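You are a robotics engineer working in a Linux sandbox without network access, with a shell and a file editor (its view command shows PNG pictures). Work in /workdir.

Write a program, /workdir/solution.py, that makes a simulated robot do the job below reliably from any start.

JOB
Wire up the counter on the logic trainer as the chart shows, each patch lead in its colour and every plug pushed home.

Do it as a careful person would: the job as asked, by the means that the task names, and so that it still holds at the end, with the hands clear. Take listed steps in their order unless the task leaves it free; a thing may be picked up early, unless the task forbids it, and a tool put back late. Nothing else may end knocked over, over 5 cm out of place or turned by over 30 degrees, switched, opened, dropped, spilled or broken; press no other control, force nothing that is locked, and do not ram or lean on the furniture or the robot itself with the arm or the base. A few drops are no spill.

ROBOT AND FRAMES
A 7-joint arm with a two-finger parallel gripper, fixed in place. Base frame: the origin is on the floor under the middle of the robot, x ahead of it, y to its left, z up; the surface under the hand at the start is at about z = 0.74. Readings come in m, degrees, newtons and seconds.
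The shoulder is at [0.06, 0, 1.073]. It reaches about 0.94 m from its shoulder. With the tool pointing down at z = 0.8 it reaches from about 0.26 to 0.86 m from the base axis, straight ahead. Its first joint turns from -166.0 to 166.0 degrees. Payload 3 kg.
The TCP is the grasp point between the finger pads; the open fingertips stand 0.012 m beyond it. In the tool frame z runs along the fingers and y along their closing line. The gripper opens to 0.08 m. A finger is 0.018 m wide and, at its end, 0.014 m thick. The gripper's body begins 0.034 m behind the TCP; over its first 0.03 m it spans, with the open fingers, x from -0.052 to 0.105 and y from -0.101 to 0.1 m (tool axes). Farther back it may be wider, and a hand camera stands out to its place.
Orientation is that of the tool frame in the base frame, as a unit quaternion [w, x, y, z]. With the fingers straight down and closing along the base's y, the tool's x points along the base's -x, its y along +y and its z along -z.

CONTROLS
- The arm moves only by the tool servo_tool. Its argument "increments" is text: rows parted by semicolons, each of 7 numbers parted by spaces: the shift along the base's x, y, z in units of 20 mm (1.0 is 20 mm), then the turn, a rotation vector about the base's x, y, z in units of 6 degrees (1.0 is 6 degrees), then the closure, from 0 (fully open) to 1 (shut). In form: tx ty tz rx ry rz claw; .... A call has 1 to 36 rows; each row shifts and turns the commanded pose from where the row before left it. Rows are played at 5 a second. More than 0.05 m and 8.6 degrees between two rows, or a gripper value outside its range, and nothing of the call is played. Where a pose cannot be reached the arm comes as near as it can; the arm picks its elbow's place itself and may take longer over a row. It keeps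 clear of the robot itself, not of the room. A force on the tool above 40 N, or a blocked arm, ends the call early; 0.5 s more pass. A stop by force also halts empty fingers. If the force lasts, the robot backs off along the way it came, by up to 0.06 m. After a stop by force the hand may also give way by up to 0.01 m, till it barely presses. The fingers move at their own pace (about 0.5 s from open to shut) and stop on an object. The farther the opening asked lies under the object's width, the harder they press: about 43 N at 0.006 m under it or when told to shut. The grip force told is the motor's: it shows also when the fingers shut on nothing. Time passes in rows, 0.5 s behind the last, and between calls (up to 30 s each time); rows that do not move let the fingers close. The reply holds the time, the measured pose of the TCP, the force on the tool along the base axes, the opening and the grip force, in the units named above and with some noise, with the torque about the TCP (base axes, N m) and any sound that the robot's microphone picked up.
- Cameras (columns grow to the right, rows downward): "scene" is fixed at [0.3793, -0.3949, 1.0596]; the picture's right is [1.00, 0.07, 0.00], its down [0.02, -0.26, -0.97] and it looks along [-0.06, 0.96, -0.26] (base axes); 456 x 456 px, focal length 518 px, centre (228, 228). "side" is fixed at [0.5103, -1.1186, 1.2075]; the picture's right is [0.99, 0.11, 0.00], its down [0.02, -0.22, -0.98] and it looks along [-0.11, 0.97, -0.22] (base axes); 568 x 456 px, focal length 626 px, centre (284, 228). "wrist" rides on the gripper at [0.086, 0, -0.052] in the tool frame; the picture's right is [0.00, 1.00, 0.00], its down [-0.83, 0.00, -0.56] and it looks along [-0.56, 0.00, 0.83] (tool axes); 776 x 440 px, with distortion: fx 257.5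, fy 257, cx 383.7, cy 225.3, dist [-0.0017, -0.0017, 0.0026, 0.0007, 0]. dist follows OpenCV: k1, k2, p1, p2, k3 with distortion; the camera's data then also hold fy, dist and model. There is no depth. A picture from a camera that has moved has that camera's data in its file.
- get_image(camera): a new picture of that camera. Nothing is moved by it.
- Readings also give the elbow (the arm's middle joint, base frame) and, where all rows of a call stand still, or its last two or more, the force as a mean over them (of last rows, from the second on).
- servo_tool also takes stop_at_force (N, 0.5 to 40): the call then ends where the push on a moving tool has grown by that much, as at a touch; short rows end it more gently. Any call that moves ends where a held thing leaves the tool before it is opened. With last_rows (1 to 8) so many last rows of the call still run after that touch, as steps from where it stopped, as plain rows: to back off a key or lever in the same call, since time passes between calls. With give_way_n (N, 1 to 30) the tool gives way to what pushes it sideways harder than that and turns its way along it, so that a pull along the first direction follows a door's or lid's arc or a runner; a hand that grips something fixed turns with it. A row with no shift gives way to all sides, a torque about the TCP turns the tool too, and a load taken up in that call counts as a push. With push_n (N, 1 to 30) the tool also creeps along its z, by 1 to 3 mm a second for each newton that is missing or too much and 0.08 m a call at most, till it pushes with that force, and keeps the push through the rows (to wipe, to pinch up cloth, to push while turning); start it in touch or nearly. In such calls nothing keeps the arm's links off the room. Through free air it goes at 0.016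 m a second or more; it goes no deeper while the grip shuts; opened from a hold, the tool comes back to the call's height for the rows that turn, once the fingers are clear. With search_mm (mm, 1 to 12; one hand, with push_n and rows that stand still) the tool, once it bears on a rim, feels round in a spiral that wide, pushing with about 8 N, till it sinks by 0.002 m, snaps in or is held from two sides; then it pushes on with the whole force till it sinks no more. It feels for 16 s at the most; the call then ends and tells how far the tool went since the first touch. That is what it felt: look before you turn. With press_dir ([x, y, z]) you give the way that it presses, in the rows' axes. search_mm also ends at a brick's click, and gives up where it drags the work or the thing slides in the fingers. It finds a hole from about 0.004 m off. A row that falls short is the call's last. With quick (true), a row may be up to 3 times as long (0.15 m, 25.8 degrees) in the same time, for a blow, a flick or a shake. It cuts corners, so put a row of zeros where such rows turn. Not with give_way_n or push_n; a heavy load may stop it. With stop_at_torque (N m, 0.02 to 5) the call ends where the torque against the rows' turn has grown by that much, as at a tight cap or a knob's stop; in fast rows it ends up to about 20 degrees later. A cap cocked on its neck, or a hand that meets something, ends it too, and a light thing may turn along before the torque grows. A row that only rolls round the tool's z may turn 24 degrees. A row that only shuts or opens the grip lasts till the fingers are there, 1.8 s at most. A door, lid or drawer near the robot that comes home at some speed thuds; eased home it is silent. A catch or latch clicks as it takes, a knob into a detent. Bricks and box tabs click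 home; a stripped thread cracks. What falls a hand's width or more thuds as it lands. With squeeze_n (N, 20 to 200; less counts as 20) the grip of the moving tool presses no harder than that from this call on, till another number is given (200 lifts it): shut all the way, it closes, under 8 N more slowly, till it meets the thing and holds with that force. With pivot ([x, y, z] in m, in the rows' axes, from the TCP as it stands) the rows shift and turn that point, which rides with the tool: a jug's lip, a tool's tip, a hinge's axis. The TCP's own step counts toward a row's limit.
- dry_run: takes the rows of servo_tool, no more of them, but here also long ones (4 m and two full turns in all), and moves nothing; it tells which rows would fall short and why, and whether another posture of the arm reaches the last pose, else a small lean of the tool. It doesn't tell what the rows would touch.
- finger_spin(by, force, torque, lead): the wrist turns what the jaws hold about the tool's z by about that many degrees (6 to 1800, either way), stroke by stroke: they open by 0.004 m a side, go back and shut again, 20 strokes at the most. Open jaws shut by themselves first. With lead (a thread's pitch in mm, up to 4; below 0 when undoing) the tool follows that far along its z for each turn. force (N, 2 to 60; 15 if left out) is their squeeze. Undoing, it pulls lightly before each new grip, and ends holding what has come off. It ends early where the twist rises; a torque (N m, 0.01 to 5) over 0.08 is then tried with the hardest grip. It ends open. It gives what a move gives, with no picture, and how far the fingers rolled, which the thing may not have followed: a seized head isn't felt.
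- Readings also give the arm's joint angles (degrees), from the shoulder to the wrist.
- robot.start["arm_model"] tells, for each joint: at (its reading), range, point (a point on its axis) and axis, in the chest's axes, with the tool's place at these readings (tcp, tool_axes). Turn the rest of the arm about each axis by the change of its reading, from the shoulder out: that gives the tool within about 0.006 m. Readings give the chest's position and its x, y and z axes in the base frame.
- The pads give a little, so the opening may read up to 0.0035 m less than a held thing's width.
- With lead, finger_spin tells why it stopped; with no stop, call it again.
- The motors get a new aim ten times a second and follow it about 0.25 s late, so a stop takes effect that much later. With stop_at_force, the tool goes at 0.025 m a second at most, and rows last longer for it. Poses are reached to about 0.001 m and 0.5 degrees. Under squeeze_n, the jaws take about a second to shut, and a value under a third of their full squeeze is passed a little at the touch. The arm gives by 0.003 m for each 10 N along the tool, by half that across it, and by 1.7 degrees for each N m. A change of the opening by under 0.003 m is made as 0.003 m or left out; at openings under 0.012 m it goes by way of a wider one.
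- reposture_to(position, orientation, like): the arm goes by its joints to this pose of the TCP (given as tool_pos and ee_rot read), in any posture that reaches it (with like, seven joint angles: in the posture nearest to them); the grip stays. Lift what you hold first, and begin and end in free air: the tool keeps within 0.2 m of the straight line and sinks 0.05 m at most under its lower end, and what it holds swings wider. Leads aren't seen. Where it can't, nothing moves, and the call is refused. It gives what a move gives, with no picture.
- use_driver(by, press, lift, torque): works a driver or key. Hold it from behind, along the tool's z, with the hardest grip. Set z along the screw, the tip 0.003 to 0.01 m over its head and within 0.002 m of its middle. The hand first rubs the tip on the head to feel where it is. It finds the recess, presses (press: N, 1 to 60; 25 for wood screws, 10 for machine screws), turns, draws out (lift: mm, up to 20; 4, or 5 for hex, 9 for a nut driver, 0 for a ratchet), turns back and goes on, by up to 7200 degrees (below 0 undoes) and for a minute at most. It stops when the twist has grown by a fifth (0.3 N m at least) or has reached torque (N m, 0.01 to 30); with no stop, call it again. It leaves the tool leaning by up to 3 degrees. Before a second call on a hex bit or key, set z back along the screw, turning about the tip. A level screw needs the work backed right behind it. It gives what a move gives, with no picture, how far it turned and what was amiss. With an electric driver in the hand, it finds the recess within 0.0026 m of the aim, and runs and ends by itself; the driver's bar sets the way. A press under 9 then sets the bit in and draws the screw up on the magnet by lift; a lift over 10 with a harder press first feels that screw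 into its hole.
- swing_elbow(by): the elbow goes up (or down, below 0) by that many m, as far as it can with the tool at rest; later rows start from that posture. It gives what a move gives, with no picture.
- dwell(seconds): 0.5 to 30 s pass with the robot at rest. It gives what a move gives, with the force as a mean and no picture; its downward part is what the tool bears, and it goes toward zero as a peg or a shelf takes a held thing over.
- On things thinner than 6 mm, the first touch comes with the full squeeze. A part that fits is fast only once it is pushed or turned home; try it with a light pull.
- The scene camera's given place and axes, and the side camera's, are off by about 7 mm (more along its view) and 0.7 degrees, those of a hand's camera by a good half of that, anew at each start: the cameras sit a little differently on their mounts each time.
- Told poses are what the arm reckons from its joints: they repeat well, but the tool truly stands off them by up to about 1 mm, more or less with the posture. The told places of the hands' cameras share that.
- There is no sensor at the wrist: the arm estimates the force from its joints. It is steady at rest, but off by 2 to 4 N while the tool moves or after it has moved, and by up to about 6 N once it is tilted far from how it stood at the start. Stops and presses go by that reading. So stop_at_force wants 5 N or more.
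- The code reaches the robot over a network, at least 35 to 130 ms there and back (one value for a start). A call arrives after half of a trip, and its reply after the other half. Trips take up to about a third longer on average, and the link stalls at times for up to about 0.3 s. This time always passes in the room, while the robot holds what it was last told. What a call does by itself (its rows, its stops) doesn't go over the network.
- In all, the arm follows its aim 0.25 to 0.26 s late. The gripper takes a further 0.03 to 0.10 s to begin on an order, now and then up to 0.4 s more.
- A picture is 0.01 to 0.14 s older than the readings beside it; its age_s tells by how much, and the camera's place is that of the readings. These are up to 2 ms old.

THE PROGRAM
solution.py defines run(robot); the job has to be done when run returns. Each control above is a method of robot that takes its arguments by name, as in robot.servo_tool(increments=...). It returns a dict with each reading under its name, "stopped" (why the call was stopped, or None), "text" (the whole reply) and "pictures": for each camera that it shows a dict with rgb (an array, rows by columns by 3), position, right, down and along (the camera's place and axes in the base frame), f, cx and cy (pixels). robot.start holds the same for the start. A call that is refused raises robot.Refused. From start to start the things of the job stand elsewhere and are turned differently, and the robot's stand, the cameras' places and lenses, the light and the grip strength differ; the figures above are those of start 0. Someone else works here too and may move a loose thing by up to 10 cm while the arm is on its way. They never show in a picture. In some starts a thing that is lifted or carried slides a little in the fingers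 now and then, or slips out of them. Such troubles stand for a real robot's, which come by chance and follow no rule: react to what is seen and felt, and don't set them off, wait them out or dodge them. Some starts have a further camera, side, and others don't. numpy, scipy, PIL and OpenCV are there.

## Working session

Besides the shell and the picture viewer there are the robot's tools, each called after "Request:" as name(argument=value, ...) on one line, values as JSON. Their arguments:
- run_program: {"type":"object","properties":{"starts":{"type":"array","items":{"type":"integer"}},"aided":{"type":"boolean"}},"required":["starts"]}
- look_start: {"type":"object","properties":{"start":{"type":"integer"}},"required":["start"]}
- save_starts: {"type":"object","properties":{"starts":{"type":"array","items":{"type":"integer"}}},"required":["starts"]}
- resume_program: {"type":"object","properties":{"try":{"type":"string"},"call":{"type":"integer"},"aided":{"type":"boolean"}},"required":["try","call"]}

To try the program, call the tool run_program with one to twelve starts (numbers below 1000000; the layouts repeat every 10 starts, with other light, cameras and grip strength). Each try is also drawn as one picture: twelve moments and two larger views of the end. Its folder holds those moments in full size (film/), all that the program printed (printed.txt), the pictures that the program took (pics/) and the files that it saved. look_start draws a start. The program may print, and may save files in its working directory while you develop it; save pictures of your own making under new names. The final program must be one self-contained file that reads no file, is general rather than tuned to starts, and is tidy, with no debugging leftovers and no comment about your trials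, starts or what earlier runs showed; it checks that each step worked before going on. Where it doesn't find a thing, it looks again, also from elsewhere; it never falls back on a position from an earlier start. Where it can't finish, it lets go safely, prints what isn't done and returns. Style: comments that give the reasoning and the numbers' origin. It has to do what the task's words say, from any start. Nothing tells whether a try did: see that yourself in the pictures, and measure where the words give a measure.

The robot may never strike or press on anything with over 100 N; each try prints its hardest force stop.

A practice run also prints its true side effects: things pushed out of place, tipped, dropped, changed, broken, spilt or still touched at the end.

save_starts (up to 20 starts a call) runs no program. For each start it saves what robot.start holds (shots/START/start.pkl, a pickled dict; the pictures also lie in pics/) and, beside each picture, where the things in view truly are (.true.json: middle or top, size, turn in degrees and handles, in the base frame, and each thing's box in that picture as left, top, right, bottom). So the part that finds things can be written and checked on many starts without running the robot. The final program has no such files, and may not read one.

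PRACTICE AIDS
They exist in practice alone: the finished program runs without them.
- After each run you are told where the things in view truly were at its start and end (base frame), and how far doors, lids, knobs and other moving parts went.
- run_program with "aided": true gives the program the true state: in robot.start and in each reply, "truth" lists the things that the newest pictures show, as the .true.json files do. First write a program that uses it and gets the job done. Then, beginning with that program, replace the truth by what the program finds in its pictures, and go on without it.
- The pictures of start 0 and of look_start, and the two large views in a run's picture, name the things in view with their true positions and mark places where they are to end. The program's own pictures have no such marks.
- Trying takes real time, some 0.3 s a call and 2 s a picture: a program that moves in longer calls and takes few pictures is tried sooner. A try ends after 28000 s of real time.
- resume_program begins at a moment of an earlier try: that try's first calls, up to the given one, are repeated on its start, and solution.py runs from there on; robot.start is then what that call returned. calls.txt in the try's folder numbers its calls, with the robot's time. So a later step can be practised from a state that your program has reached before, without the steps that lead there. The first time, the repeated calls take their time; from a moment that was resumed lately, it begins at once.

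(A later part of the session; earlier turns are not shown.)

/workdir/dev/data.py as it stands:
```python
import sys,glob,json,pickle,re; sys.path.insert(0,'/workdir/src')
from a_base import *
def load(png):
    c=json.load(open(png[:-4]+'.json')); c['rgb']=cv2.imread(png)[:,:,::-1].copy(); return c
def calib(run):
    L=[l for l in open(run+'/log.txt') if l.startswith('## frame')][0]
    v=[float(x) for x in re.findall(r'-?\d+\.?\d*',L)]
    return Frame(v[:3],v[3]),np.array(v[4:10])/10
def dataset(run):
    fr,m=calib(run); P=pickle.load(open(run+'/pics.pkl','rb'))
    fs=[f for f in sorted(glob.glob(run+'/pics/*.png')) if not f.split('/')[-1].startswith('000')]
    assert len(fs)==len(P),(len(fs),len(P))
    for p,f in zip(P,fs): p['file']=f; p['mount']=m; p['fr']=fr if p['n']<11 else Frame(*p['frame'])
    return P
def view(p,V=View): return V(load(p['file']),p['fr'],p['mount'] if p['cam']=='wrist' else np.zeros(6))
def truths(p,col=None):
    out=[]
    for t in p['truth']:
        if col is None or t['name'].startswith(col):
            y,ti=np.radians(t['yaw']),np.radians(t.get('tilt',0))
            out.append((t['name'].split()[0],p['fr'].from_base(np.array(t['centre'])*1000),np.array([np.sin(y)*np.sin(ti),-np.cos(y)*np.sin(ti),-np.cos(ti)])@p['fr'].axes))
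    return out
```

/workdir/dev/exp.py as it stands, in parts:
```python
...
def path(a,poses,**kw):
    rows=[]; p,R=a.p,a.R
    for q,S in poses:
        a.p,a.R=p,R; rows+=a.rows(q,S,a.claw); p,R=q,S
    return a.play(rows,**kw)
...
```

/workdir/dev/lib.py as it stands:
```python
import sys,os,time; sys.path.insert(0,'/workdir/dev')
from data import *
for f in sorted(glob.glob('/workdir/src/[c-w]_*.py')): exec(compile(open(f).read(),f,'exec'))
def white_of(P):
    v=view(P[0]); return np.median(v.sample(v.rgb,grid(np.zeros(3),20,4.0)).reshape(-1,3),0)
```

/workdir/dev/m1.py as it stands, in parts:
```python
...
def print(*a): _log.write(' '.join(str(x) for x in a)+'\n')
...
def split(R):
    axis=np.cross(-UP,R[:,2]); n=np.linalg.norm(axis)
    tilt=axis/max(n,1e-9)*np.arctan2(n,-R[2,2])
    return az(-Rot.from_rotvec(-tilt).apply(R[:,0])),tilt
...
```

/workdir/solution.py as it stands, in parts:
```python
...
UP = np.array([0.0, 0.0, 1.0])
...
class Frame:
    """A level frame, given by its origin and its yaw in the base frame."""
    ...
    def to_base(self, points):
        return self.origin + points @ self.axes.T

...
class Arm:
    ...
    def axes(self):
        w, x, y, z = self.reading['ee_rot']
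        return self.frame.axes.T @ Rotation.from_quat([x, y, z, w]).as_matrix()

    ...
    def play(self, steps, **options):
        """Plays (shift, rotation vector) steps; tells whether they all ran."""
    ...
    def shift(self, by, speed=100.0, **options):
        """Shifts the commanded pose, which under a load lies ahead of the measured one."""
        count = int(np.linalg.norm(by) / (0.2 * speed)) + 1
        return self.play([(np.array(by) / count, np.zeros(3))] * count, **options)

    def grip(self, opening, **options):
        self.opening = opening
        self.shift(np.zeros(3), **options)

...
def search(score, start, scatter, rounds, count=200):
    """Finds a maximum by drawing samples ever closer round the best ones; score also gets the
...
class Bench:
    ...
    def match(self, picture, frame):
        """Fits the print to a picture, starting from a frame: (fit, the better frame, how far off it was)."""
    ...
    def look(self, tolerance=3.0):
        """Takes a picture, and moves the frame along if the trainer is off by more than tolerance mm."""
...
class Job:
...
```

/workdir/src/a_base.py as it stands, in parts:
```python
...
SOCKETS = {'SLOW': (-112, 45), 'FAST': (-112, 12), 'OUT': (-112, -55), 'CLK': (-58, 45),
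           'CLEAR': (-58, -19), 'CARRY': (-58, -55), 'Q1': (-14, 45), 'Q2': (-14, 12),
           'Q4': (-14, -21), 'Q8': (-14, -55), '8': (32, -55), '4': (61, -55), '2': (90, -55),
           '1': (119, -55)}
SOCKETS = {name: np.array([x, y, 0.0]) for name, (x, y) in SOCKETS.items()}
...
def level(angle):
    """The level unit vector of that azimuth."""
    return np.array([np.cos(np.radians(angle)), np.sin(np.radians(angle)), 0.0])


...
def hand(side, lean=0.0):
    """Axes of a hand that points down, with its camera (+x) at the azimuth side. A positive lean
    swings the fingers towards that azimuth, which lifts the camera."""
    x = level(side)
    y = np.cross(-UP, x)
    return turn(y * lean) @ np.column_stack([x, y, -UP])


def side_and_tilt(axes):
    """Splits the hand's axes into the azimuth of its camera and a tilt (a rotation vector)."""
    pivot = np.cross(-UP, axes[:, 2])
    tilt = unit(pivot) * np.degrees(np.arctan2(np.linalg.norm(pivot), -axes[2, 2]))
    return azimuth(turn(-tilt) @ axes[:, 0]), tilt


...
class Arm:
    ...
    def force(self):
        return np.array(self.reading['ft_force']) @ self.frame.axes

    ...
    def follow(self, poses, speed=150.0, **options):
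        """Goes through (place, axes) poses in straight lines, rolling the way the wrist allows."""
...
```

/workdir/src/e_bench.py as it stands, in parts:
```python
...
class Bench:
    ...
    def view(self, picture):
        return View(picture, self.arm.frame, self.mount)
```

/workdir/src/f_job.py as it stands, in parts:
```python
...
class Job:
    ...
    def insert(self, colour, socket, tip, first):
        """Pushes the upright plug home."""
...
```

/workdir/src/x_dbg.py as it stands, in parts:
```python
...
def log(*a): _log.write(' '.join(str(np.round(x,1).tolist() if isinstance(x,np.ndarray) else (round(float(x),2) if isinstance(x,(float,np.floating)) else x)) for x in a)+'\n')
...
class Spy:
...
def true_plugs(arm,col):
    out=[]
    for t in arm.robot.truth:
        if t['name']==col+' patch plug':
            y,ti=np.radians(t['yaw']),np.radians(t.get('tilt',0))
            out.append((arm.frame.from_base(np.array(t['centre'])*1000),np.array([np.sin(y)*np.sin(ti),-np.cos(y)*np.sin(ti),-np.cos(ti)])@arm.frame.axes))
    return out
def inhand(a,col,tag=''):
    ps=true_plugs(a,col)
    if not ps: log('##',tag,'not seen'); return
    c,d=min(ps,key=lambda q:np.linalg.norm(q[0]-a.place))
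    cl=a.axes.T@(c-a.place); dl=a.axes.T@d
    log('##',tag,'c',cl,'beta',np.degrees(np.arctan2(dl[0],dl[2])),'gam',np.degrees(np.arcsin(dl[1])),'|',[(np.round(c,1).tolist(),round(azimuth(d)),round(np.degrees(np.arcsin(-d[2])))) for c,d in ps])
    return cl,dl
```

View /workdir/view/out.png

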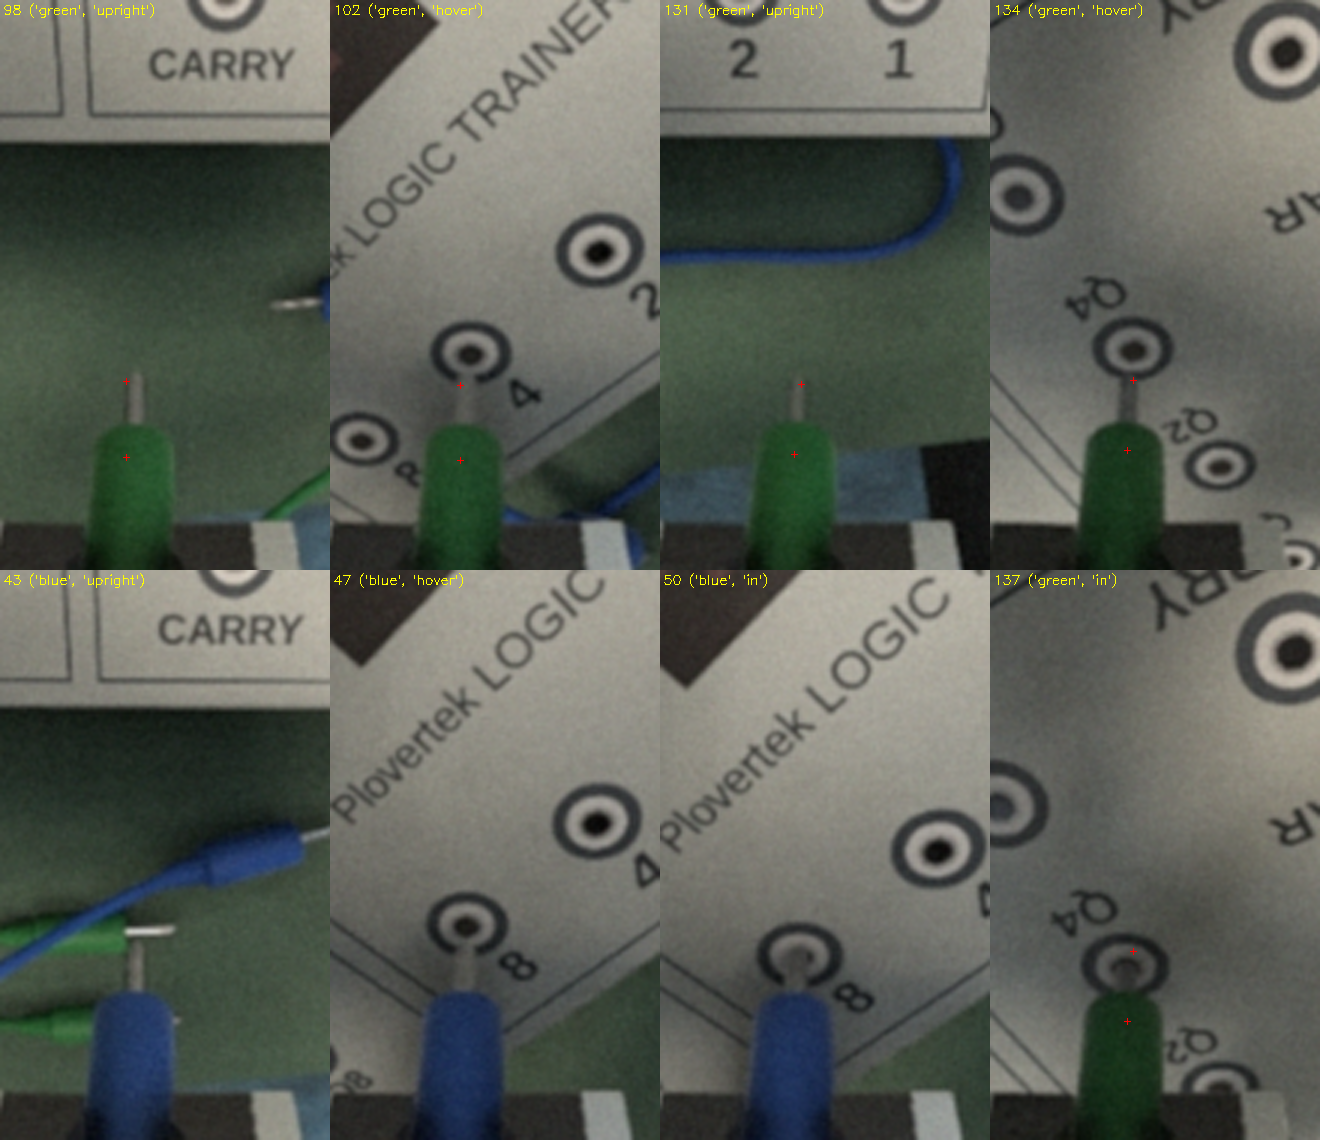

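```bash
cd /workdir && cat > build.sh <<'E'
#!/bin/bash
# build.sh [final | exp.py]
cd /workdir/src
if [ "$1" = final ]; then cat [a-w]_*.py | grep -v '#D$' | cat -s | python3 -c "
import sys,re
s=sys.stdin.read()
s=re.sub(r'\n+(?=(def |class ))','\n\n\n',s)
print(s.rstrip())" > ../solution.py
elif [ -n "$1" ]; then cat [a-w]_*.py x_dbg.py ../dev/harness.py ../dev/$1 > ../solution.py
else cat [a-w]_*.py x_dbg.py > ../solution.py; fi
python3 -m py_compile ../solution.py && wc -l ../solution.py
E
cat > dev/harness.py <<'E'

import glob, json, re, os
def _load(png):
    c=json.load(open(png[:-4]+'.json')); c['rgb']=cv2.imread(png)[:,:,::-1].copy(); return c
def revive(robot, runs):
    """Job rebuilt from the first of the earlier runs whose tool pose matches the resumed moment."""
    global find_trainer
    robot=Spy(robot); robot.truth=robot.start.get('truth',[])
    for run,call in runs:
        run='/workdir/runs/'+run
        L=open(run+'/log.txt').read().split('\n')
        v=[float(x) for x in re.findall(r'-?\d+\.?\d*',[l for l in L if l.startswith('## frame')][0])]
        fr,m=Frame(v[:3],v[3]),np.array(v[4:10])/10
        P=pickle.load(open(run+'/pics.pkl','rb'))
        last=[p for p in P if p['n']<=call][-1]; now=Frame(*last['frame'])
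        ln=[l for l in L if re.match(r'\s+\d+ (serv|repo)',l) and int(l.split()[0])<=call][-1]
        pl=np.array(eval(re.search(r'\[.*?\]',ln).group(0)))
        if np.linalg.norm(now.to_base(pl)-np.array(robot.start['tool_pos'])*1000)<4: break
    else: raise Exception('no run matches')
    fs=[f for f in sorted(glob.glob(run+'/pics/*.png')) if not f.split('/')[-1].startswith('000')]
    def ft(arm):
        arm.frame=fr; return m,[_load(f) for f in fs[:5]]
    find_trainer=ft
    job=Job(robot); job.arm.frame=now
    job.arm.opening=0 if job.arm.width<13 else job.arm.width
    log('## revived',run,call)
    return job
E
cat > dev/x1.py <<'E'
def run(robot):
    job=revive(robot,[('011_start21',136)]); arm=job.arm; col='green'
    def st(t): job.bench.look(); inhand(arm,col,t+' '+arm.heard)
    st('start')
    Z=(np.zeros(3),np.zeros(3))
    arm.play([Z]*7,push_n=15,press_dir=[0,0,-1]); st('15')
    x,y=arm.axes[:,0],arm.axes[:,1]
    for name,d in (('+x',x),('+x',x),('+x',x),('+y',y),('+y',y),('-x',-x),('-x',-x)):
        arm.play([(d*0.25,np.zeros(3))]*4+[Z]*2,push_n=15,press_dir=[0,0,-1]); st(name)
        if arm.heard: break
    for push in (18,21,24,27,30):
        if arm.heard: break
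        arm.play([Z]*6,push_n=push,press_dir=[0,0,-1]); st(str(push))
    arm.grip(18); arm.shift(60*UP)
E
./build.sh x1.py
```

```text
951 ../solution.py
```

Request:
resume_program(try="011_start21", call=136, aided=true)

```text
start 21: the program ran to its end; ended at 274 s after 29 calls; force stops 0; side effects: none; picture: runs/012_start21/film.png
truly, at the start (base frame, m): white patch lead middle [0.509, 0.35, 0.742]; white patch plug middle [0.418, 0.332, 0.746], turned -68.0 degrees; white patch plug middle [0.431, 0.298, 0.746], turned -68.0 degrees; black patch lead middle [0.266, 0.75, 0.742]; black patch plug middle [0.174, 0.748, 0.746], turned -77.0 degrees; black patch plug middle [0.181, 0.713, 0.746], turned -78.0 degrees; red patch lead middle [0.163, 0.77, 0.742]; red patch plug middle [0.071, 0.759, 0.746], turned -74.0 degrees; red patch plug middle [0.081, 0.724, 0.746], turned -74.0 degrees; yellow patch lead middle [0.557, 0.477, 0.742]; yellow patch plug middle [0.47, 0.445, 0.746], turned -59.0 degrees; yellow patch plug middle [0.488, 0.415, 0.746], turned -59.0 degrees; green patch lead middle [0.09, 0.648, 0.742]; green patch plug middle [0.133, 0.566, 0.746], turned 39.0 degrees; green patch plug middle [0.161, 0.589, 0.746], turned 39.0 degrees; blue patch lead middle [0.321, 0.392, 0.742]
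truly, at the end (base frame, m): white patch lead middle [0.509, 0.35, 0.742]; white patch plug middle [0.418, 0.332, 0.746], turned -68.0 degrees; white patch plug middle [0.431, 0.298, 0.746], turned -68.0 degrees; black patch lead middle [0.266, 0.751, 0.742]; black patch plug middle [0.173, 0.748, 0.746], turned -77.0 degrees; black patch plug middle [0.181, 0.713, 0.746], turned -77.0 degrees; red patch lead middle [0.163, 0.77, 0.742]; red patch plug middle [0.071, 0.759, 0.746], turned -74.0 degrees; red patch plug middle [0.081, 0.724, 0.746], turned -74.0 degrees; yellow patch lead middle [0.557, 0.477, 0.742]; yellow patch plug middle [0.47, 0.445, 0.746], turned -59.0 degrees; yellow patch plug middle [0.488, 0.415, 0.746], turned -59.0 degrees; green patch lead middle [0.369, 0.588, 0.831]; green patch plug middle [0.322, 0.609, 0.793], turned -118.0 degrees; green patch plug middle [0.338, 0.528, 0.786], turned 88.0 degrees; blue patch lead middle [0.301, 0.483, 0.748]
```

```bash
cd /workdir; cat runs/012_start21/log.txt | sed -e 's/| \[.*\], \(.*\)$//' -e 's/ q \[[^]]*\]//' -e "s/, 'press_dir': \[0, 0, -1\]//" | cut -c1-150
```

```text
## frame [347.8, 609.3, 773.9] -54.5 mount [39.5, 17.4, 26.2, -3.0, -2.2, 0.9] chart [14.0, 153.0]
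## revived /workdir/runs/011_start21 136
## start  c [-1.4, 0.4, 20.3] beta 4.49 gam 2.74 
  2 serv 244.4 [-15.1, -20.5, 39.3] -120 0 F [1.3, -5.6, 13.5] w 10.6 9s {'push_n': 15} 
## 15  c [-1.4, -0.5, 20.2] beta 5.44 gam 3.2 
  4 serv 246.5 [-15.1, -20.6, 39.2] -120 0 F [2.9, -4.2, 14.9] w 10.6 15s {'push_n': 15} 
## +x  c [-1.4, -0.5, 20.1] beta 5.56 gam 3.19 
  6 serv 248.6 [-15.2, -20.6, 39.2] -120 0 F [2.9, -4.7, 14.9] w 10.6 21s {'push_n': 15} 
## +x  c [-1.4, -0.6, 20.1] beta 5.56 gam 3.19 
  8 serv 250.8 [-15.4, -20.8, 38.9] -120 1 F [4.4, -3.4, 16.2] w 10.6 27s {'push_n': 15} 
## +x  c [-1.6, -0.6, 20.8] beta 4.88 gam 2.68 
  10 serv 252.9 [-15.5, -20.8, 38.9] -120 1 F [4.9, -5.7, 15.4] w 10.6 33s {'push_n': 15} 
## +y  c [-1.8, 0.3, 20.8] beta 4.76 gam 2.79 
  12 serv 255.0 [-16.0, -20.8, 38.8] -120 1 F [6.6, -6.8, 15.3] w 10.6 39s {'push_n': 15} 
## +y  c [-2.0, -0.0, 20.7] beta 4.75 gam 3.0 
  14 serv 257.1 [-16.0, -20.8, 38.9] -120 1 F [5.1, -8.0, 14.2] w 10.6 45s {'push_n': 15} 
## -x  c [-2.1, -0.0, 20.8] beta 4.63 gam 3.01 
  16 serv 259.2 [-16.1, -20.7, 38.8] -120 1 F [5.3, -8.6, 15.2] w 10.6 53s {'push_n': 15} 
## -x  c [-2.1, -0.1, 20.7] beta 4.63 gam 3.01 
  18 serv 261.4 [-16.3, -20.7, 38.8] -120 0 F [4.1, -9.4, 18.5] w 10.6 60s {'push_n': 18} 
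## 18  c [-2.1, -0.4, 20.7] beta 4.64 gam 2.78 
  20 serv 263.5 [-16.3, -20.7, 38.7] -120 1 F [4.8, -10.5, 20.6] w 10.6 66s {'push_n': 21} 
## 21  c [-2.1, -0.4, 20.6] beta 4.76 gam 2.79 
  22 serv 265.6 [-16.4, -20.7, 38.5] -120 1 F [5.4, -11.9, 24.1] w 10.6 73s {'push_n': 24} 
## 24  c [-1.2, -0.4, 20.4] beta 4.71 gam 2.97 
  24 serv 267.8 [-16.9, -20.3, 38.2] -120 0 F [4.6, -11.9, 26.0] w 10.9 80s {'push_n': 27} 
## 27  c [-1.3, -0.1, 20.1] beta 4.55 gam 2.82 
  26 serv 269.9 [-17.1, -20.2, 38.0] -120 0 F [5.9, -13.7, 29.4] w 10.9 87s {'push_n': 30} 
## 30  c [-1.3, -0.4, 19.9] beta 4.44 gam 2.82 
  28 serv 272.5 [-16.8, -20.7, 38.4] -120 0 F [-0.2, -0.6, -1.5] w 17.9 95s  
  29 serv 274.0 [-15.9, -20.8, 81.7] -120 0 F [1.9, -0.6, -1.2] w 17.9 98s  
```

```bash
cd /workdir && python3 - <<'E'
import re,glob
for r in sorted(glob.glob('runs/011*')):
    L=open(r+'/log.txt').read().split('\n'); cur=''; last=''; out=''
    for l in L:
        if l.startswith('## ====='): 
            if '|' in out: print(out)
            out=r[-2:]+' '+l[9:]
        m=re.match(r'\s+\d+ serv \S+ (\[.*?\]) .* F (\[.*?\])',l)
        if m: last=(eval(m.group(1)),eval(m.group(2)))
        m=re.match(r'## (hover|in \S+|pushed \d+ \w*)',l)
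        if m:
            b=re.search(r'c (\[.*?\]) beta (\S+) gam (\S+)',l)
            out+=f" | {m.group(1)[:14].replace('pushed ','p')}"+(f" z{last[0][2]:.1f} F{last[1][2]:.0f}" if 'hov' not in l else '')+(f" b{float(b.group(2)):.0f} g{float(b.group(3)):.0f}" if b else '')+(f" c{eval(b.group(1))[2]}" if b and 'hov' in l else '')
    if '|' in out: print(out)
E
```

```text
20 blue 8 0 | hover | in 6.7 z39.1 F4 | p22 snap z31.2 F21
20 blue Q8 0 | hover | in 4.7 z39.6 F6 | p22  z36.6 F24 | p28  z33.5 F24
21 blue 8 0 | hover | in 2.0 z43.8 F11
21 green 4 0 | hover b9 g-2 c20.2 | in 5.2 z41.1 F5 b6 g-1 | p22 snap z30.6 F14 b1 g-0
21 green Q4 0 | hover b4 g2 c20.7 | in 4.4 z41.3 F6 b4 g3 | p22  z38.6 F22 b5 g2 | p28  z38.6 F2 b4 g2
22 blue 8 0 | hover | in 5.1 z40.8 F8 | p22  z35.6 F22 | p28 snap z31.2 F29
22 blue Q8 0 | hover | in 4.8 z40.6 F8 | p22  z37.1 F22 | p28  z36.7 F27
23 blue 8 0 | hover | in 5.6 z39.5 F5 | p22 snap z31.8 F23
23 blue Q8 1 | hover | in 1.4 z44.3 F12
23 green 4 0 | hover b10 g1 c21.0 | in 4.9 z40.2 F7 b7 g1 | p22 snap z32.4 F14 b2 g1
23 yellow 2 0 | hover b7 g-1 c19.6 | in 6.0 z38.2 F5 b5 g-0 | p22 snap z29.8 F22 b2 g0
23 yellow Q2 0 | hover b8 g2 c20.4 | in 1.3 z43.8 F13 b11 g2
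23 red 1 0 | hover b12 g2 c19.7 | in 2.3 z43.0 F14 b12 g2
23 red 1 1 | hover b8 g-6 c19.7 | in 4.4 z39.5 F9 b7 g-4 | p22  z35.9 F22 b3 g-1 | p28 snap z29.0 F28 b1 g1
23 white SLOW 0 | hover b6 g-1 c20.2 | in 6.2 z39.8 F5 b3 g-1 | p22 snap z30.2 F21 b2 g-0
23 white CLK 0 | hover b-6 g1 c21.6 | in 4.4 z41.9 F10 b-5 g1 | p22  z38.6 F23 b-5 g1 | p28  z38.4 F28 b-4 g1
25 blue 8 0 | hover | in 5.5 z40.0 F8 | p22  z39.9 F23 | p28  z39.9 F29
27 blue 8 0 | hover | in 2.0 z44.4 F18
27 blue 8 1 | hover | in 5.2 z39.0 F9 | p22 snap z30.1 F13
27 blue Q8 0 | hover | in 1.6 z43.8 F15
27 blue Q8 2 | hover | in 1.2 z44.0 F17
27 green 4 0 | hover b7 g-1 c18.6 | in 5.8 z39.8 F7 b5 g-1 | p22 snap z30.6 F22 b1 g-1
27 green Q4 0 | hover b-5 g-8 c17.4 | in 1.5 z42.4 F16 b-8 g-10
27 yellow 2 0 | hover b9 g-2 c19.7 | in 3.7 z40.0 F10 b7 g-1 | p22  z36.8 F23 b4 g0 | p28 snap z29.5 F20 b1 g1
27 yellow Q2 0 | hover b-3 g5 c17.4 | in 0.5 z43.2 F14 b-5 g8
27 red 1 0 | hover b10 g-2 c19.2 | in 1.8 z44.0 F18 b10 g-2
27 red 1 1 | hover b8 g1 c17.2 | in 2.2 z42.4 F14 b7 g1
27 red 1 2 | hover b-0 g-2 c17.3 | in 6.4 z36.4 F4 b-1 g-2 | p22 snap z29.1 F21 b-1 g-2
27 red Q1 2 | hover b0 g-2 c18.0 | in 6.0 z39.6 F5 b-0 g-2 | p22  z32.3 F22 b0 g-1 | p28  z30.9 F27 b1 g-3
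```

```bash
cd /workdir && cat > dev/x1.py <<'E'
def run(robot):
    job=revive(robot,[('011_start21',136)]); arm=job.arm; col='green'
    def st(t):
        job.bench.look(); ps=true_plugs(arm,col); c,d=min(ps,key=lambda q:np.linalg.norm(q[0]-arm.place))
        log('##',t,arm.heard,'hand',(arm.place-SOCKETS['Q4'])@arm.axes*[1,1,-1],'F',arm.force@arm.axes,'c',(c-SOCKETS['Q4'])@arm.axes*[1,1,-1],'tilt',np.degrees(np.arccos(-d[2])),'dir',d@arm.axes[:,:2]*57.3)
    st('start')
    x,y=arm.axes[:,0],arm.axes[:,1]
    for name,d in (('+x',x),('+x',x),('+x',x),('+x',x),('+y',y),('+y',y),('+y',y),('-z',-2*UP),('-z',-2*UP),('-z',-2*UP),('-x',-x),('-y',-y),('-z',-2*UP),('-z',-2*UP),('-z',-2*UP),('-z',-2*UP),('-z',-2*UP)):
        arm.shift(d,5); st(name)
        if arm.heard: break
    arm.grip(18); arm.shift(60*UP)
E
./build.sh x1.py
```

```text
948 ../solution.py
```

Request:
resume_program(try="011_start21", call=136, aided=true)

```text
start 21: the program ran to its end; ended at 270 s after 37 calls; force stops 1, the hardest at 40 N; side effects: none; picture: runs/013_start21/film.png
truly, at the start (base frame, m): white patch lead middle [0.509, 0.35, 0.742]; white patch plug middle [0.418, 0.332, 0.746], turned -68.0 degrees; white patch plug middle [0.431, 0.298, 0.746], turned -68.0 degrees; black patch lead middle [0.266, 0.75, 0.742]; black patch plug middle [0.174, 0.748, 0.746], turned -77.0 degrees; black patch plug middle [0.181, 0.713, 0.746], turned -78.0 degrees; red patch lead middle [0.163, 0.77, 0.742]; red patch plug middle [0.071, 0.759, 0.746], turned -74.0 degrees; red patch plug middle [0.081, 0.724, 0.746], turned -74.0 degrees; yellow patch lead middle [0.557, 0.477, 0.742]; yellow patch plug middle [0.47, 0.445, 0.746], turned -59.0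 degrees; yellow patch plug middle [0.488, 0.415, 0.746], turned -59.0 degrees; green patch lead middle [0.09, 0.648, 0.742]; green patch plug middle [0.133, 0.566, 0.746], turned 39.0 degrees; green patch plug middle [0.161, 0.589, 0.746], turned 39.0 degrees; blue patch lead middle [0.321, 0.392, 0.742]
truly, at the end (base frame, m): white patch lead middle [0.509, 0.35, 0.742]; white patch plug middle [0.418, 0.332, 0.746], turned -68.0 degrees; white patch plug middle [0.431, 0.298, 0.746], turned -68.0 degrees; black patch lead middle [0.266, 0.751, 0.742]; black patch plug middle [0.173, 0.748, 0.746], turned -77.0 degrees; black patch plug middle [0.181, 0.713, 0.746], turned -77.0 degrees; red patch lead middle [0.163, 0.77, 0.742]; red patch plug middle [0.071, 0.759, 0.746], turned -74.0 degrees; red patch plug middle [0.081, 0.724, 0.746], turned -74.0 degrees; yellow patch lead middle [0.557, 0.477, 0.742]; yellow patch plug middle [0.47, 0.445, 0.746], turned -59.0 degrees; yellow patch plug middle [0.488, 0.415, 0.746], turned -59.0 degrees; green patch lead middle [0.369, 0.589, 0.83]; green patch plug middle [0.322, 0.609, 0.792], turned -115.0 degrees; green patch plug middle [0.338, 0.528, 0.786], turned 88.0 degrees; blue patch lead middle [0.301, 0.483, 0.748]
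```

```bash
cd /workdir; grep '##' runs/013_start21/log.txt | cut -c1-150
```

```text
## frame [347.8, 609.3, 773.9] -54.5 mount [39.5, 17.4, 26.2, -3.0, -2.2, 0.9] chart [14.0, 153.0]
## revived /workdir/runs/011_start21 136
## start  hand [0.0, 0.1, 41.4] F [1.9, -2.5, -6.5] c [-1.3, 0.5, 21.1] tilt 5.0 dir [4.5, 2.7]
## +x  hand [0.0, 0.1, 41.4] F [1.8, -2.4, -6.8] c [-1.3, 0.5, 21.1] tilt 6.0 dir [5.4, 3.2]
## +x  hand [-0.0, 0.2, 41.3] F [0.3, -3.7, -8.0] c [-1.4, 0.5, 21.1] tilt 5.0 dir [4.7, 2.8]
## +x  hand [0.1, 0.2, 41.4] F [-1.6, -1.4, -5.0] c [-1.5, 0.5, 21.1] tilt 5.0 dir [4.8, 2.7]
## +x  hand [2.0, 0.6, 40.8] F [-1.4, -1.4, -4.6] c [-0.5, 0.6, 19.1] tilt 3.0 dir [3.1, 1.7]
## +y  hand [1.9, 0.5, 39.5] F [-0.8, -3.2, -4.1] c [-0.4, 0.6, 19.1] tilt 3.0 dir [2.9, 2.0]
## +y  hand [2.1, 1.3, 39.5] F [0.6, -6.6, -4.4] c [-0.5, 1.4, 19.1] tilt 3.0 dir [2.8, 2.3]
## +y  hand [2.1, 1.6, 39.4] F [0.9, -7.6, -5.5] c [-0.5, 1.4, 19.1] tilt 3.0 dir [2.8, 2.3]
## -z  hand [2.0, 1.7, 39.3] F [1.7, -7.9, -6.8] c [-0.5, 1.5, 18.1] tilt 3.0 dir [2.8, 2.2]
## -z  hand [2.0, 1.9, 39.1] F [0.6, -7.9, -10.3] c [-0.5, 1.5, 18.1] tilt 3.0 dir [2.9, 2.1]
## -z  hand [1.9, 2.2, 38.3] F [3.4, -10.9, -14.9] c [-0.5, 1.5, 18.1] tilt 4.0 dir [3.6, 2.7]
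## -x  hand [1.9, 2.3, 38.3] F [3.2, -10.2, -15.0] c [-0.5, 1.5, 18.1] tilt 4.0 dir [3.6, 2.6]
## -y  hand [1.9, 2.2, 38.3] F [4.3, -9.1, -14.7] c [-0.4, 1.6, 18.1] tilt 4.0 dir [3.4, 2.5]
## -z  hand [1.7, 2.5, 37.9] F [4.4, -9.6, -18.4] c [-0.4, 1.6, 17.1] tilt 4.0 dir [3.6, 2.3]
## -z  hand [1.8, 2.5, 37.8] F [3.3, -9.3, -20.1] c [-0.5, 1.6, 17.1] tilt 4.0 dir [3.7, 2.3]
## -z  hand [2.1, 2.4, 37.7] F [3.8, -11.1, -24.1] c [-0.5, 1.6, 17.1] tilt 4.0 dir [3.7, 2.3]
## -z  hand [2.2, 2.0, 38.1] F [3.9, -3.6, -3.6] c [-0.5, 1.6, 17.1] tilt 4.0 dir [3.7, 2.4]
## -z  hand [2.2, 2.1, 37.9] F [4.8, -5.1, -8.2] c [-0.5, 1.6, 17.1] tilt 4.0 dir [3.7, 2.5]
```

```bash
cd /workdir && cat > dev/x2.py <<'E'
def run(robot):
    job=revive(robot,[('011_start21',129),('011_start27',CALL27)]); arm=job.arm; col='green'
    x=arm.axes[:,0].copy(); x[2]=0; x=level(90)
    def st(t):
        job.bench.look(0); ps=true_plugs(arm,col); c,d=min(ps,key=lambda q:np.linalg.norm(q[0]-arm.place))
        log('##',t,arm.heard,'hand',arm.place,'F',arm.force@arm.axes,'c',(c-arm.place)@arm.axes,'c_wall',c[1]+85,'tilt',np.degrees(np.arccos(-d[2])),arm.reading['stopped'])
    st('start')
    p=arm.place; e=np.array([p[0],-85,0]); A=hand(90)
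    arm.follow([(e-12*x+UP*p[2],A),(e-12*x+UP*15,A)],60); st('low')
    arm.shift(5*x,10); st('5')
    for k in range(9):
        arm.shift(1.2*x,5); st('step')
        if abs((arm.force@arm.axes)[0])>19: break
    arm.shift(-14*x,30); st('back')
E
grep -n -B1 '## pivoted' runs/011_start27/log.txt | grep serv | cut -c1-60; sed -i 's/CALL27/0/; s/,(.011_start27.,0)//' dev/x2.py; ./build.sh x2.py
```

```text
42-  45 serv 104.9 [-75.5, -87.1, 35.0] 90 0 F [-0.7, -3.6, 
87-  78 serv 156.5 [-74.4, -86.5, 34.2] 90 0 F [0.3, -2.7, -
132-  111 serv 205.8 [71.7, -86.3, 34.2] 90 0 F [-1.2, -3.3,
174-  143 serv 254.7 [71.4, -85.4, 34.8] 90 0 F [0.6, -3.1, 
207-  168 serv 294.5 [72.0, -85.8, 34.2] 90 0 F [-1.7, -3.4,
249-  200 serv 345.1 [-75.8, -87.7, 36.5] 90 0 F [-1.4, -4.4
294-  233 serv 394.0 [100.5, -87.5, 34.6] 90 0 F [-1.0, -4.1
352-  279 serv 459.7 [-74.6, -87.1, 34.9] 90 0 F [0.2, -2.3,
399-  313 serv 515.0 [127.8, -86.0, 34.0] 90 0 F [0.6, -3.2,
460-  363 serv 590.2 [-74.7, -86.7, 34.3] 90 0 F [-0.6, -4.6
522-  414 serv 686.1 [-75.0, -86.7, 35.3] 90 0 F [-1.8, -3.8
567-  447 serv 741.4 [-74.7, -86.8, 34.9] 90 0 F [-0.7, -2.5
623-  491 serv 803.8 [162.2, -11.3, 10.6] -179 32 F [-0.4, -
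673-  534 serv 893.8 [142.7, -12.0, 36.4] 180 0 F [-0.1, -2.
951 ../solution.py
```

Request:
resume_program(try="011_start21", call=129, aided=true)

```text
start 21: the program ran to its end; ended at 245 s after 25 calls; force stops 0; side effects: lt green a is still touched; lt green lead is still touched; picture: runs/014_start21/film.png
truly, at the start (base frame, m): white patch lead middle [0.509, 0.35, 0.742]; white patch plug middle [0.418, 0.332, 0.746], turned -68.0 degrees; white patch plug middle [0.431, 0.298, 0.746], turned -68.0 degrees; black patch lead middle [0.266, 0.75, 0.742]; black patch plug middle [0.174, 0.748, 0.746], turned -77.0 degrees; black patch plug middle [0.181, 0.713, 0.746], turned -78.0 degrees; red patch lead middle [0.163, 0.77, 0.742]; red patch plug middle [0.071, 0.759, 0.746], turned -74.0 degrees; red patch plug middle [0.081, 0.724, 0.746], turned -74.0 degrees; yellow patch lead middle [0.557, 0.477, 0.742]; yellow patch plug middle [0.47, 0.445, 0.746], turned -59.0 degrees; yellow patch plug middle [0.488, 0.415, 0.746], turned -59.0 degrees; green patch lead middle [0.09, 0.648, 0.742]; green patch plug middle [0.133, 0.566, 0.746], turned 39.0 degrees; green patch plug middle [0.161, 0.589, 0.746], turned 39.0 degrees; blue patch lead middle [0.321, 0.392, 0.742]
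truly, at the end (base frame, m): white patch lead middle [0.509, 0.35, 0.742]; white patch plug middle [0.418, 0.332, 0.746], turned -68.0 degrees; white patch plug middle [0.431, 0.298, 0.746], turned -68.0 degrees; black patch plug middle [0.173, 0.748, 0.746], turned -77.0 degrees; black patch plug middle [0.181, 0.713, 0.746], turned -78.0 degrees; red patch lead middle [0.163, 0.77, 0.742]; red patch plug middle [0.071, 0.759, 0.746], turned -74.0 degrees; red patch plug middle [0.081, 0.724, 0.746], turned -74.0 degrees; yellow patch lead middle [0.557, 0.477, 0.742]; yellow patch plug middle [0.47, 0.445, 0.746], turned -59.0 degrees; yellow patch plug middle [0.488, 0.415, 0.746], turned -59.0 degrees; green patch lead middle [0.284, 0.512, 0.823]; green patch plug middle [0.326, 0.47, 0.769], turned 95.0 degrees; green patch plug middle [0.339, 0.528, 0.786], turned 89.0 degrees; blue patch lead middle [0.302, 0.484, 0.746]; blue patch plug middle [0.254, 0.51, 0.751], turned -56.0 degrees
```

```bash
cd /workdir; grep '##' runs/014_start21/log.txt | cut -c1-150
```

```text
## frame [347.8, 609.3, 773.9] -54.5 mount [39.5, 17.4, 26.2, -3.0, -2.2, 0.9] chart [14.0, 153.0]
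## revived /workdir/runs/011_start21 129
## start  hand [99.7, -87.3, 35.9] F [-2.9, -0.0, 1.4] c [-1.2, -0.0, 20.8] c_wall -3.47 tilt 6.0 None
## low  hand [100.1, -97.1, 15.3] F [-3.3, 0.6, 0.1] c [-1.0, -0.1, 20.2] c_wall -13.21 tilt 5.0 None
## 5  hand [99.7, -92.4, 15.6] F [-2.7, 0.2, 1.0] c [-1.8, -0.4, 20.5] c_wall -9.29 tilt 5.0 None
## step  hand [99.7, -91.7, 15.6] F [-2.7, 0.5, 1.0] c [-1.7, 0.2, 20.5] c_wall -8.44 tilt 5.0 None
## step  hand [99.9, -90.0, 15.6] F [-4.4, -0.4, -0.4] c [-1.9, -0.4, 20.5] c_wall -7.12 tilt 5.0 None
## step  hand [99.8, -89.9, 15.5] F [-6.6, -0.6, -0.6] c [-1.2, 0.3, 20.4] c_wall -6.22 tilt 5.0 None
## step  hand [100.2, -89.1, 15.6] F [-8.0, -0.5, -1.4] c [-1.7, 0.2, 20.5] c_wall -6.02 tilt 3.0 None
## step  hand [100.0, -88.4, 15.7] F [-8.0, -0.2, -1.3] c [-2.1, -0.5, 20.6] c_wall -5.72 tilt 1.0 None
## step  hand [100.0, -88.0, 15.7] F [-12.0, -0.1, -2.3] c [-2.4, -0.5, 20.6] c_wall -5.66 tilt 0.0 None
## step  hand [99.6, -87.9, 15.5] F [-14.5, 0.2, -2.6] c [-2.5, -0.5, 20.4] c_wall -5.74 tilt 0.0 None
## step  hand [99.6, -87.8, 15.2] F [-17.1, 0.8, -3.2] c [-2.6, -0.5, 21.1] c_wall -5.79 tilt 1.0 None
## step  hand [100.1, -87.5, 14.7] F [-15.5, -0.8, -3.1] c [-3.1, -0.4, 20.7] c_wall -5.97 tilt 1.0 None
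## back  hand [100.9, -96.5, 15.5] F [-3.1, -0.8, 0.7] c [-2.4, 0.5, 20.4] c_wall -14.03 tilt 0.0 None
```

```bash
cd /workdir && python3 - <<'E'
import re,glob,numpy as np
for r in sorted(glob.glob('runs/011*')):
    L=open(r+'/log.txt').read().split('\n'); out=''
    for l in L:
        if l.startswith('## ====='): 
            if '|' in out: print(out)
            out=r[-2:]+' '+l[9:]
        m=re.match(r'## (before|pivoted|upright|hover|hang|laid) c (\[.*?\]) beta (\S+) gam (\S+)',l)
        if m:
            b,g=np.radians([float(m.group(3)),float(m.group(4))]); c=eval(m.group(2))
            out+=f" | {m.group(1)[:3]} {np.degrees(np.arccos(np.cos(b)*np.cos(g))):.0f} ({c[0]:.0f},{c[2]:.0f})"
        if l.startswith('## TROUBLE'): out+=' | '+' '.join(l.split()[4:])
        m=re.match(r'   seen (\S+) beta (\S+)',l)
        if m and ('piv' not in out and 'S' not in out[-5:]) : out+=' S'+m.group(2)[:-2]
    if '|' in out: print(out)
E
```

```text
21 blue 8 0 S92 | the pin missed the socket
21 blue 8 1 | the plug is not as it seemed
21 blue 8 2 | the plug is not as it seemed
21 green 4 0 | bef 90 (11,9) S88 | piv 9 (-2,20) | upr 9 (-1,20) | han 9 (-2,19) | lai 9 (-2,20) | hov 9 (-2,20)
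21 green Q4 0 | bef 81 (11,10) S78 | piv 6 (-1,21) | upr 5 (-1,20) | hov 5 (-2,21)
23 blue Q8 0 S38 | the plug did not turn upright
23 blue Q8 1 S78 | the pin missed the socket
23 blue Q8 2 | the plug lies too near to something
23 green 4 0 | bef 90 (11,9) S90 | piv 8 (-1,22) | upr 8 (-2,21) | han 8 (-1,21) | lai 10 (-1,22) | hov 10 (-1,21)
23 green Q4 0 | the plug is not as it seemed
23 green Q4 1 | the plug lies too near to something
23 green Q4 2 | the plug lies too near to something
23 yellow 2 0 | bef 90 (9,8) S88 | piv 7 (-2,20) | upr 7 (-2,20) | han 8 (-2,20) | lai 7 (-2,19) | hov 7 (-3,20)
23 yellow Q2 0 | bef 72 (9,12) S76 | piv 8 (-2,20) | upr 8 (-2,20) | hov 8 (-1,20) | the pin missed the socket
23 yellow Q2 1 | the plug is not as it seemed
23 yellow Q2 2 | no loose plug is found
23 red 1 0 | bef 89 (10,8) S88 | piv 7 (-2,20) | upr 7 (-2,19) | han 11 (-0,19) | lai 12 (-1,19) | hov 12 (-1,20) | the pin missed the socket
23 red 1 1 | bef 90 (10,10) S88 | piv 10 (-3,20) | upr 10 (-3,20) | han 10 (-2,20) | lai 10 (-3,20) | hov 10 (-2,20)
23 red Q1 0 | the plug is not as it seemed
23 red Q1 1 | the plug is not as it seemed
23 red Q1 2 | the plug is not as it seemed
23 white SLOW 0 | bef 90 (11,8) S88 | piv 6 (-1,20) | upr 6 (-1,20) | han 6 (-1,20) | lai 5 (-1,20) | hov 6 (-0,20)
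23 white CLK 0 | bef 75 (10,12) S76 | piv 6 (-2,21) | upr 6 (-2,21) | hov 6 (-2,22)
27 blue 8 0 S86 | the pin missed the socket
27 blue Q8 0 S76 | the pin missed the socket
27 blue Q8 1 S42 | the plug did not turn upright
27 blue Q8 2 S76 | the pin missed the socket
27 green 4 0 | bef 90 (12,8) S94 | piv 7 (1,20) | upr 7 (0,20) | han 7 (0,19) | lai 7 (0,19) | hov 7 (-0,19)
27 green Q4 0 | bef 72 (10,10) S76 | piv 9 (-1,18) | upr 9 (-1,17) | hov 9 (-2,17) | the pin missed the socket
27 green Q4 1 | the plug lies too near to something
27 green Q4 2 | the plug lies too near to something
27 yellow 2 0 | bef 90 (11,8) S92 | piv 9 (-1,20) | upr 9 (-1,19) | han 9 (-1,20) | lai 9 (-1,20) | hov 9 (-1,20)
27 yellow Q2 0 | bef 75 (9,10) S76 | piv 6 (-2,18) | upr 6 (-2,18) | hov 6 (-2,17) | the pin missed the socket
27 yellow Q2 1 | the plug is not as it seemed
27 yellow Q2 2 | the plug lies too near to something
27 red 1 0 | bef 90 (11,7) S86 | piv 7 (-1,18) | upr 7 (-1,18) | han 7 (-1,19) | lai 7 (-1,19) | hov 10 (-0,19) | the pin missed the socket
27 red 1 1 | bef 90 (13,7) S92 | piv 3 (1,17) | upr 8 (2,17) | han 8 (2,17) | lai 8 (1,17) | hov 8 (1,17) | the pin missed the socket
27 red 1 2 | bef 96 (12,6) S96 | piv 2 (0,17) | upr 2 (0,17) | han 3 (-0,18) | lai 3 (0,17) | hov 2 (1,17)
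27 red Q1 0 | the plug is not as it seemed
27 red Q1 1 | bef 94 (4,12) S102 | piv 33 (3,12) | upr 92 (4,11) | the plug did not turn upright
27 red Q1 2 | bef 90 (15,7) S86 | piv 2 (1,18) | upr 1 (2,18) | hov 2 (1,18)
```

```bash
cd /workdir && cat > dev/show.py <<'E'
import sys; sys.path.insert(0,'/workdir/dev')
from lib import *
# show.py cols scale run:n,n,n ...
cols,sc=int(sys.argv[1]),float(sys.argv[2]); tiles=[]
for a in sys.argv[3:]:
    run,ns=a.split(':'); P={p['n']:p for p in dataset('/workdir/runs/'+run)}
    for n in map(int,ns.split(',')):
        p=P[n]; v=view(p); im=v.rgb[:,:,::-1].copy()
        if p['cam']=='wrist': im=im[:340]
        im=cv2.resize(im,None,fx=sc,fy=sc,interpolation=cv2.INTER_AREA if sc<1 else cv2.INTER_CUBIC)
        cv2.putText(im,f"{run[-2:]} {n} {p['tag']} {np.round(p['place']).astype(int).tolist()} {side_and_tilt(p['axes'])[0]:.0f}",(3,14),0,.45,(0,255,255),1); tiles.append(im)
h=max(i.shape[0] for i in tiles); w=max(i.shape[1] for i in tiles)
tiles=[cv2.copyMakeBorder(i,0,h-i.shape[0],0,w-i.shape[1],0) for i in tiles]
while len(tiles)%cols: tiles.append(np.zeros((h,w,3),np.uint8))
cv2.imwrite('/workdir/view/out.png',np.vstack([np.hstack(tiles[i:i+cols]) for i in range(0,len(tiles),cols)]))
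E
python3 - <<'E'
import re
for r in ('011_start21','011_start23','011_start27'):
    L=open('runs/'+r+'/log.txt').read().split('\n'); buf=[]; n=0
    for l in L:
        if l.startswith('## ====='): buf=[r[-2:]+l[8:]]
        m=re.match(r'\s+(\d+) (serv|repo)',l)
        if m: n=int(m.group(1))+1
        if l.startswith('   plugs') and l.split()[1] in buf[0]: buf.append(f"   n{n} "+re.sub(r'\.0(?=[,\]])','',l[8:]).replace(', ',',')[:105])
        if l.startswith('## TROUBLE') and ('seemed' in l or 'too near' in l or 'no loose' in l): print(buf[0],' '.join(l.split()[4:])); print('\n'.join(buf[-2:] if len(buf)>2 else buf[1:]))
E
```

```text
21 blue 8 1 the plug is not as it seemed
   n61  blue [(0.99,[-15,-139,-28],-170,-3),(0.87,[27,-135,-23],-89,18),(0.65,[-6,-142,-16],31,44),(0.43,[66,-86
   n65  blue [(0.97,[-15,-140,-26],-173,3),(0.73,[27,-135,-22],-88,15),(0.65,[-3,-144,-13],50,56)]
21 blue 8 2 the plug is not as it seemed
   n72  blue [(0.99,[-15,-139,-27],-170,-5),(0.81,[27,-134,-23],-89,23),(0.67,[-6,-142,-16],29,45),(0.45,[75,-86
   n76  blue [(0.99,[-14,-140,-25],-173,3),(0.76,[27,-135,-20],-88,15),(0.65,[-2,-144,-13],53,59)]
23 blue Q8 2 the plug lies too near to something
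   n120  blue [(0.94,[-19,-131,-22],-42,26),(0.37,[-47,-90,2],-99,12),(0.34,[-48,-95,-12],-98,66),(0.28,[-44,-102
23 green Q4 0 the plug is not as it seemed
   n160  green [(0.61,[-146,-93,-17],-163,-40),(0.6,[-154,-88,-24],176,-8),(0.6,[-131,-90,-25],165,8),(0.54,[-84,
   n164  green [(0.52,[-155,-79,-14],-169,52),(0.49,[-158,-84,-28],165,1),(0.31,[-142,-67,21],107,-52)]
23 green Q4 1 the plug lies too near to something
   n171  green [(0.56,[-151,-87,-23],173,-7),(0.47,[-141,-91,-17],10,41),(0.44,[-36,-117,-26],-16,16),(0.42,[-81,
23 green Q4 2 the plug lies too near to something
   n178  green [(0.57,[-152,-88,-18],174,-9),(0.43,[-38,-117,-24],-19,10),(0.43,[-90,-98,-26],157,16),(0.41,[-113
23 yellow Q2 1 the plug is not as it seemed
   n250  yellow [(0.79,[0,-146,-13],-179,55),(0.51,[6,-142,-18],31,21),(0.46,[-2,-150,-5],-149,-15)]
   n254  yellow [(0.5,[7,-142,-23],-169,-13),(0.44,[3,-144,-13],171,56)]
23 yellow Q2 2 no loose plug is found
   n274  yellow [(0.57,[16,-142,-10],176,70),(0.48,[-44,147,-17],-128,-45),(0.42,[-43,147,-16],-37,-40),(0.22,[5,
   n279  yellow [(0.45,[17,-143,-10],-171,65),(0.42,[60,-4,17],92,-18),(0.34,[18,-139,-19],-145,-32),(0.24,[70,11
23 red Q1 0 the plug is not as it seemed
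   n353  red [(0.95,[100,-108,-26],68,-6),(0.39,[97,-142,-24],-173,-6),(0.38,[181,-121,-27],12,3),(0.37,[-98,-49,
   n357  red [(0.88,[99,-108,-29],68,0),(0.5,[103,-104,-16],87,46),(0.36,[102,-102,-12],72,-30),(0.31,[106,-148,-
23 red Q1 1 the plug is not as it seemed
   n364  red [(0.88,[100,-107,-26],67,-10),(0.42,[99,-145,-28],-175,-6),(0.37,[107,-147,-18],-176,33),(0.36,[138,
   n368  red [(0.89,[99,-108,-29],69,0),(0.49,[103,-105,-17],86,44),(0.35,[102,-149,-16],172,40),(0.26,[107,-153,
23 red Q1 2 the plug is not as it seemed
   n375  red [(0.88,[100,-108,-27],67,-5),(0.42,[99,-145,-29],-175,-1),(0.37,[107,-147,-17],-176,32),(0.33,[144,-
   n379  red [(0.89,[99,-108,-29],69,0),(0.49,[103,-104,-16],86,44),(0.35,[102,-150,-17],172,41),(0.28,[111,-95,-
27 green Q4 1 the plug lies too near to something
   n252  green [(0.72,[-10,-120,-21],-52,30),(0.37,[-29,-96,-3],126,-9),(0.26,[-32,-51,19],-103,28)]
27 green Q4 2 the plug lies too near to something
   n259  green [(0.71,[-10,-120,-21],-52,30),(0.38,[-30,-97,-2],119,-7),(0.26,[-32,-53,19],-103,28)]
27 yellow Q2 1 the plug is not as it seemed
   n332  yellow [(0.58,[-22,-92,-14],-7,40),(0.55,[-36,-112,-7],-14,33),(0.54,[-46,-104,-14],-9,37),(0.5,[35,-91,
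   n336  yellow [(0.67,[-36,-111,-7],-24,17),(0.41,[-26,-90,-14],-5,52),(0.41,[-55,-102,-10],149,33),(0.35,[-62,-
27 yellow Q2 2 the plug lies too near to something
   n343  yellow [(0.55,[-46,-104,-15],-16,32),(0.53,[-36,-111,-8],-15,35),(0.5,[-17,-93,-17],-14,37),(0.47,[35,-9
27 red Q1 0 the plug is not as it seemed
   n467  red [(0.9,[94,-121,-24],-42,19),(0.41,[-98,-49,15],135,36),(0.39,[74,-96,-1],138,51),(0.31,[86,-112,22],
   n471  red [(0.43,[95,-120,-24],-41,12),(0.4,[107,-131,-9],138,85),(0.37,[80,-105,-25],-50,12),(0.33,[106,-143,
```

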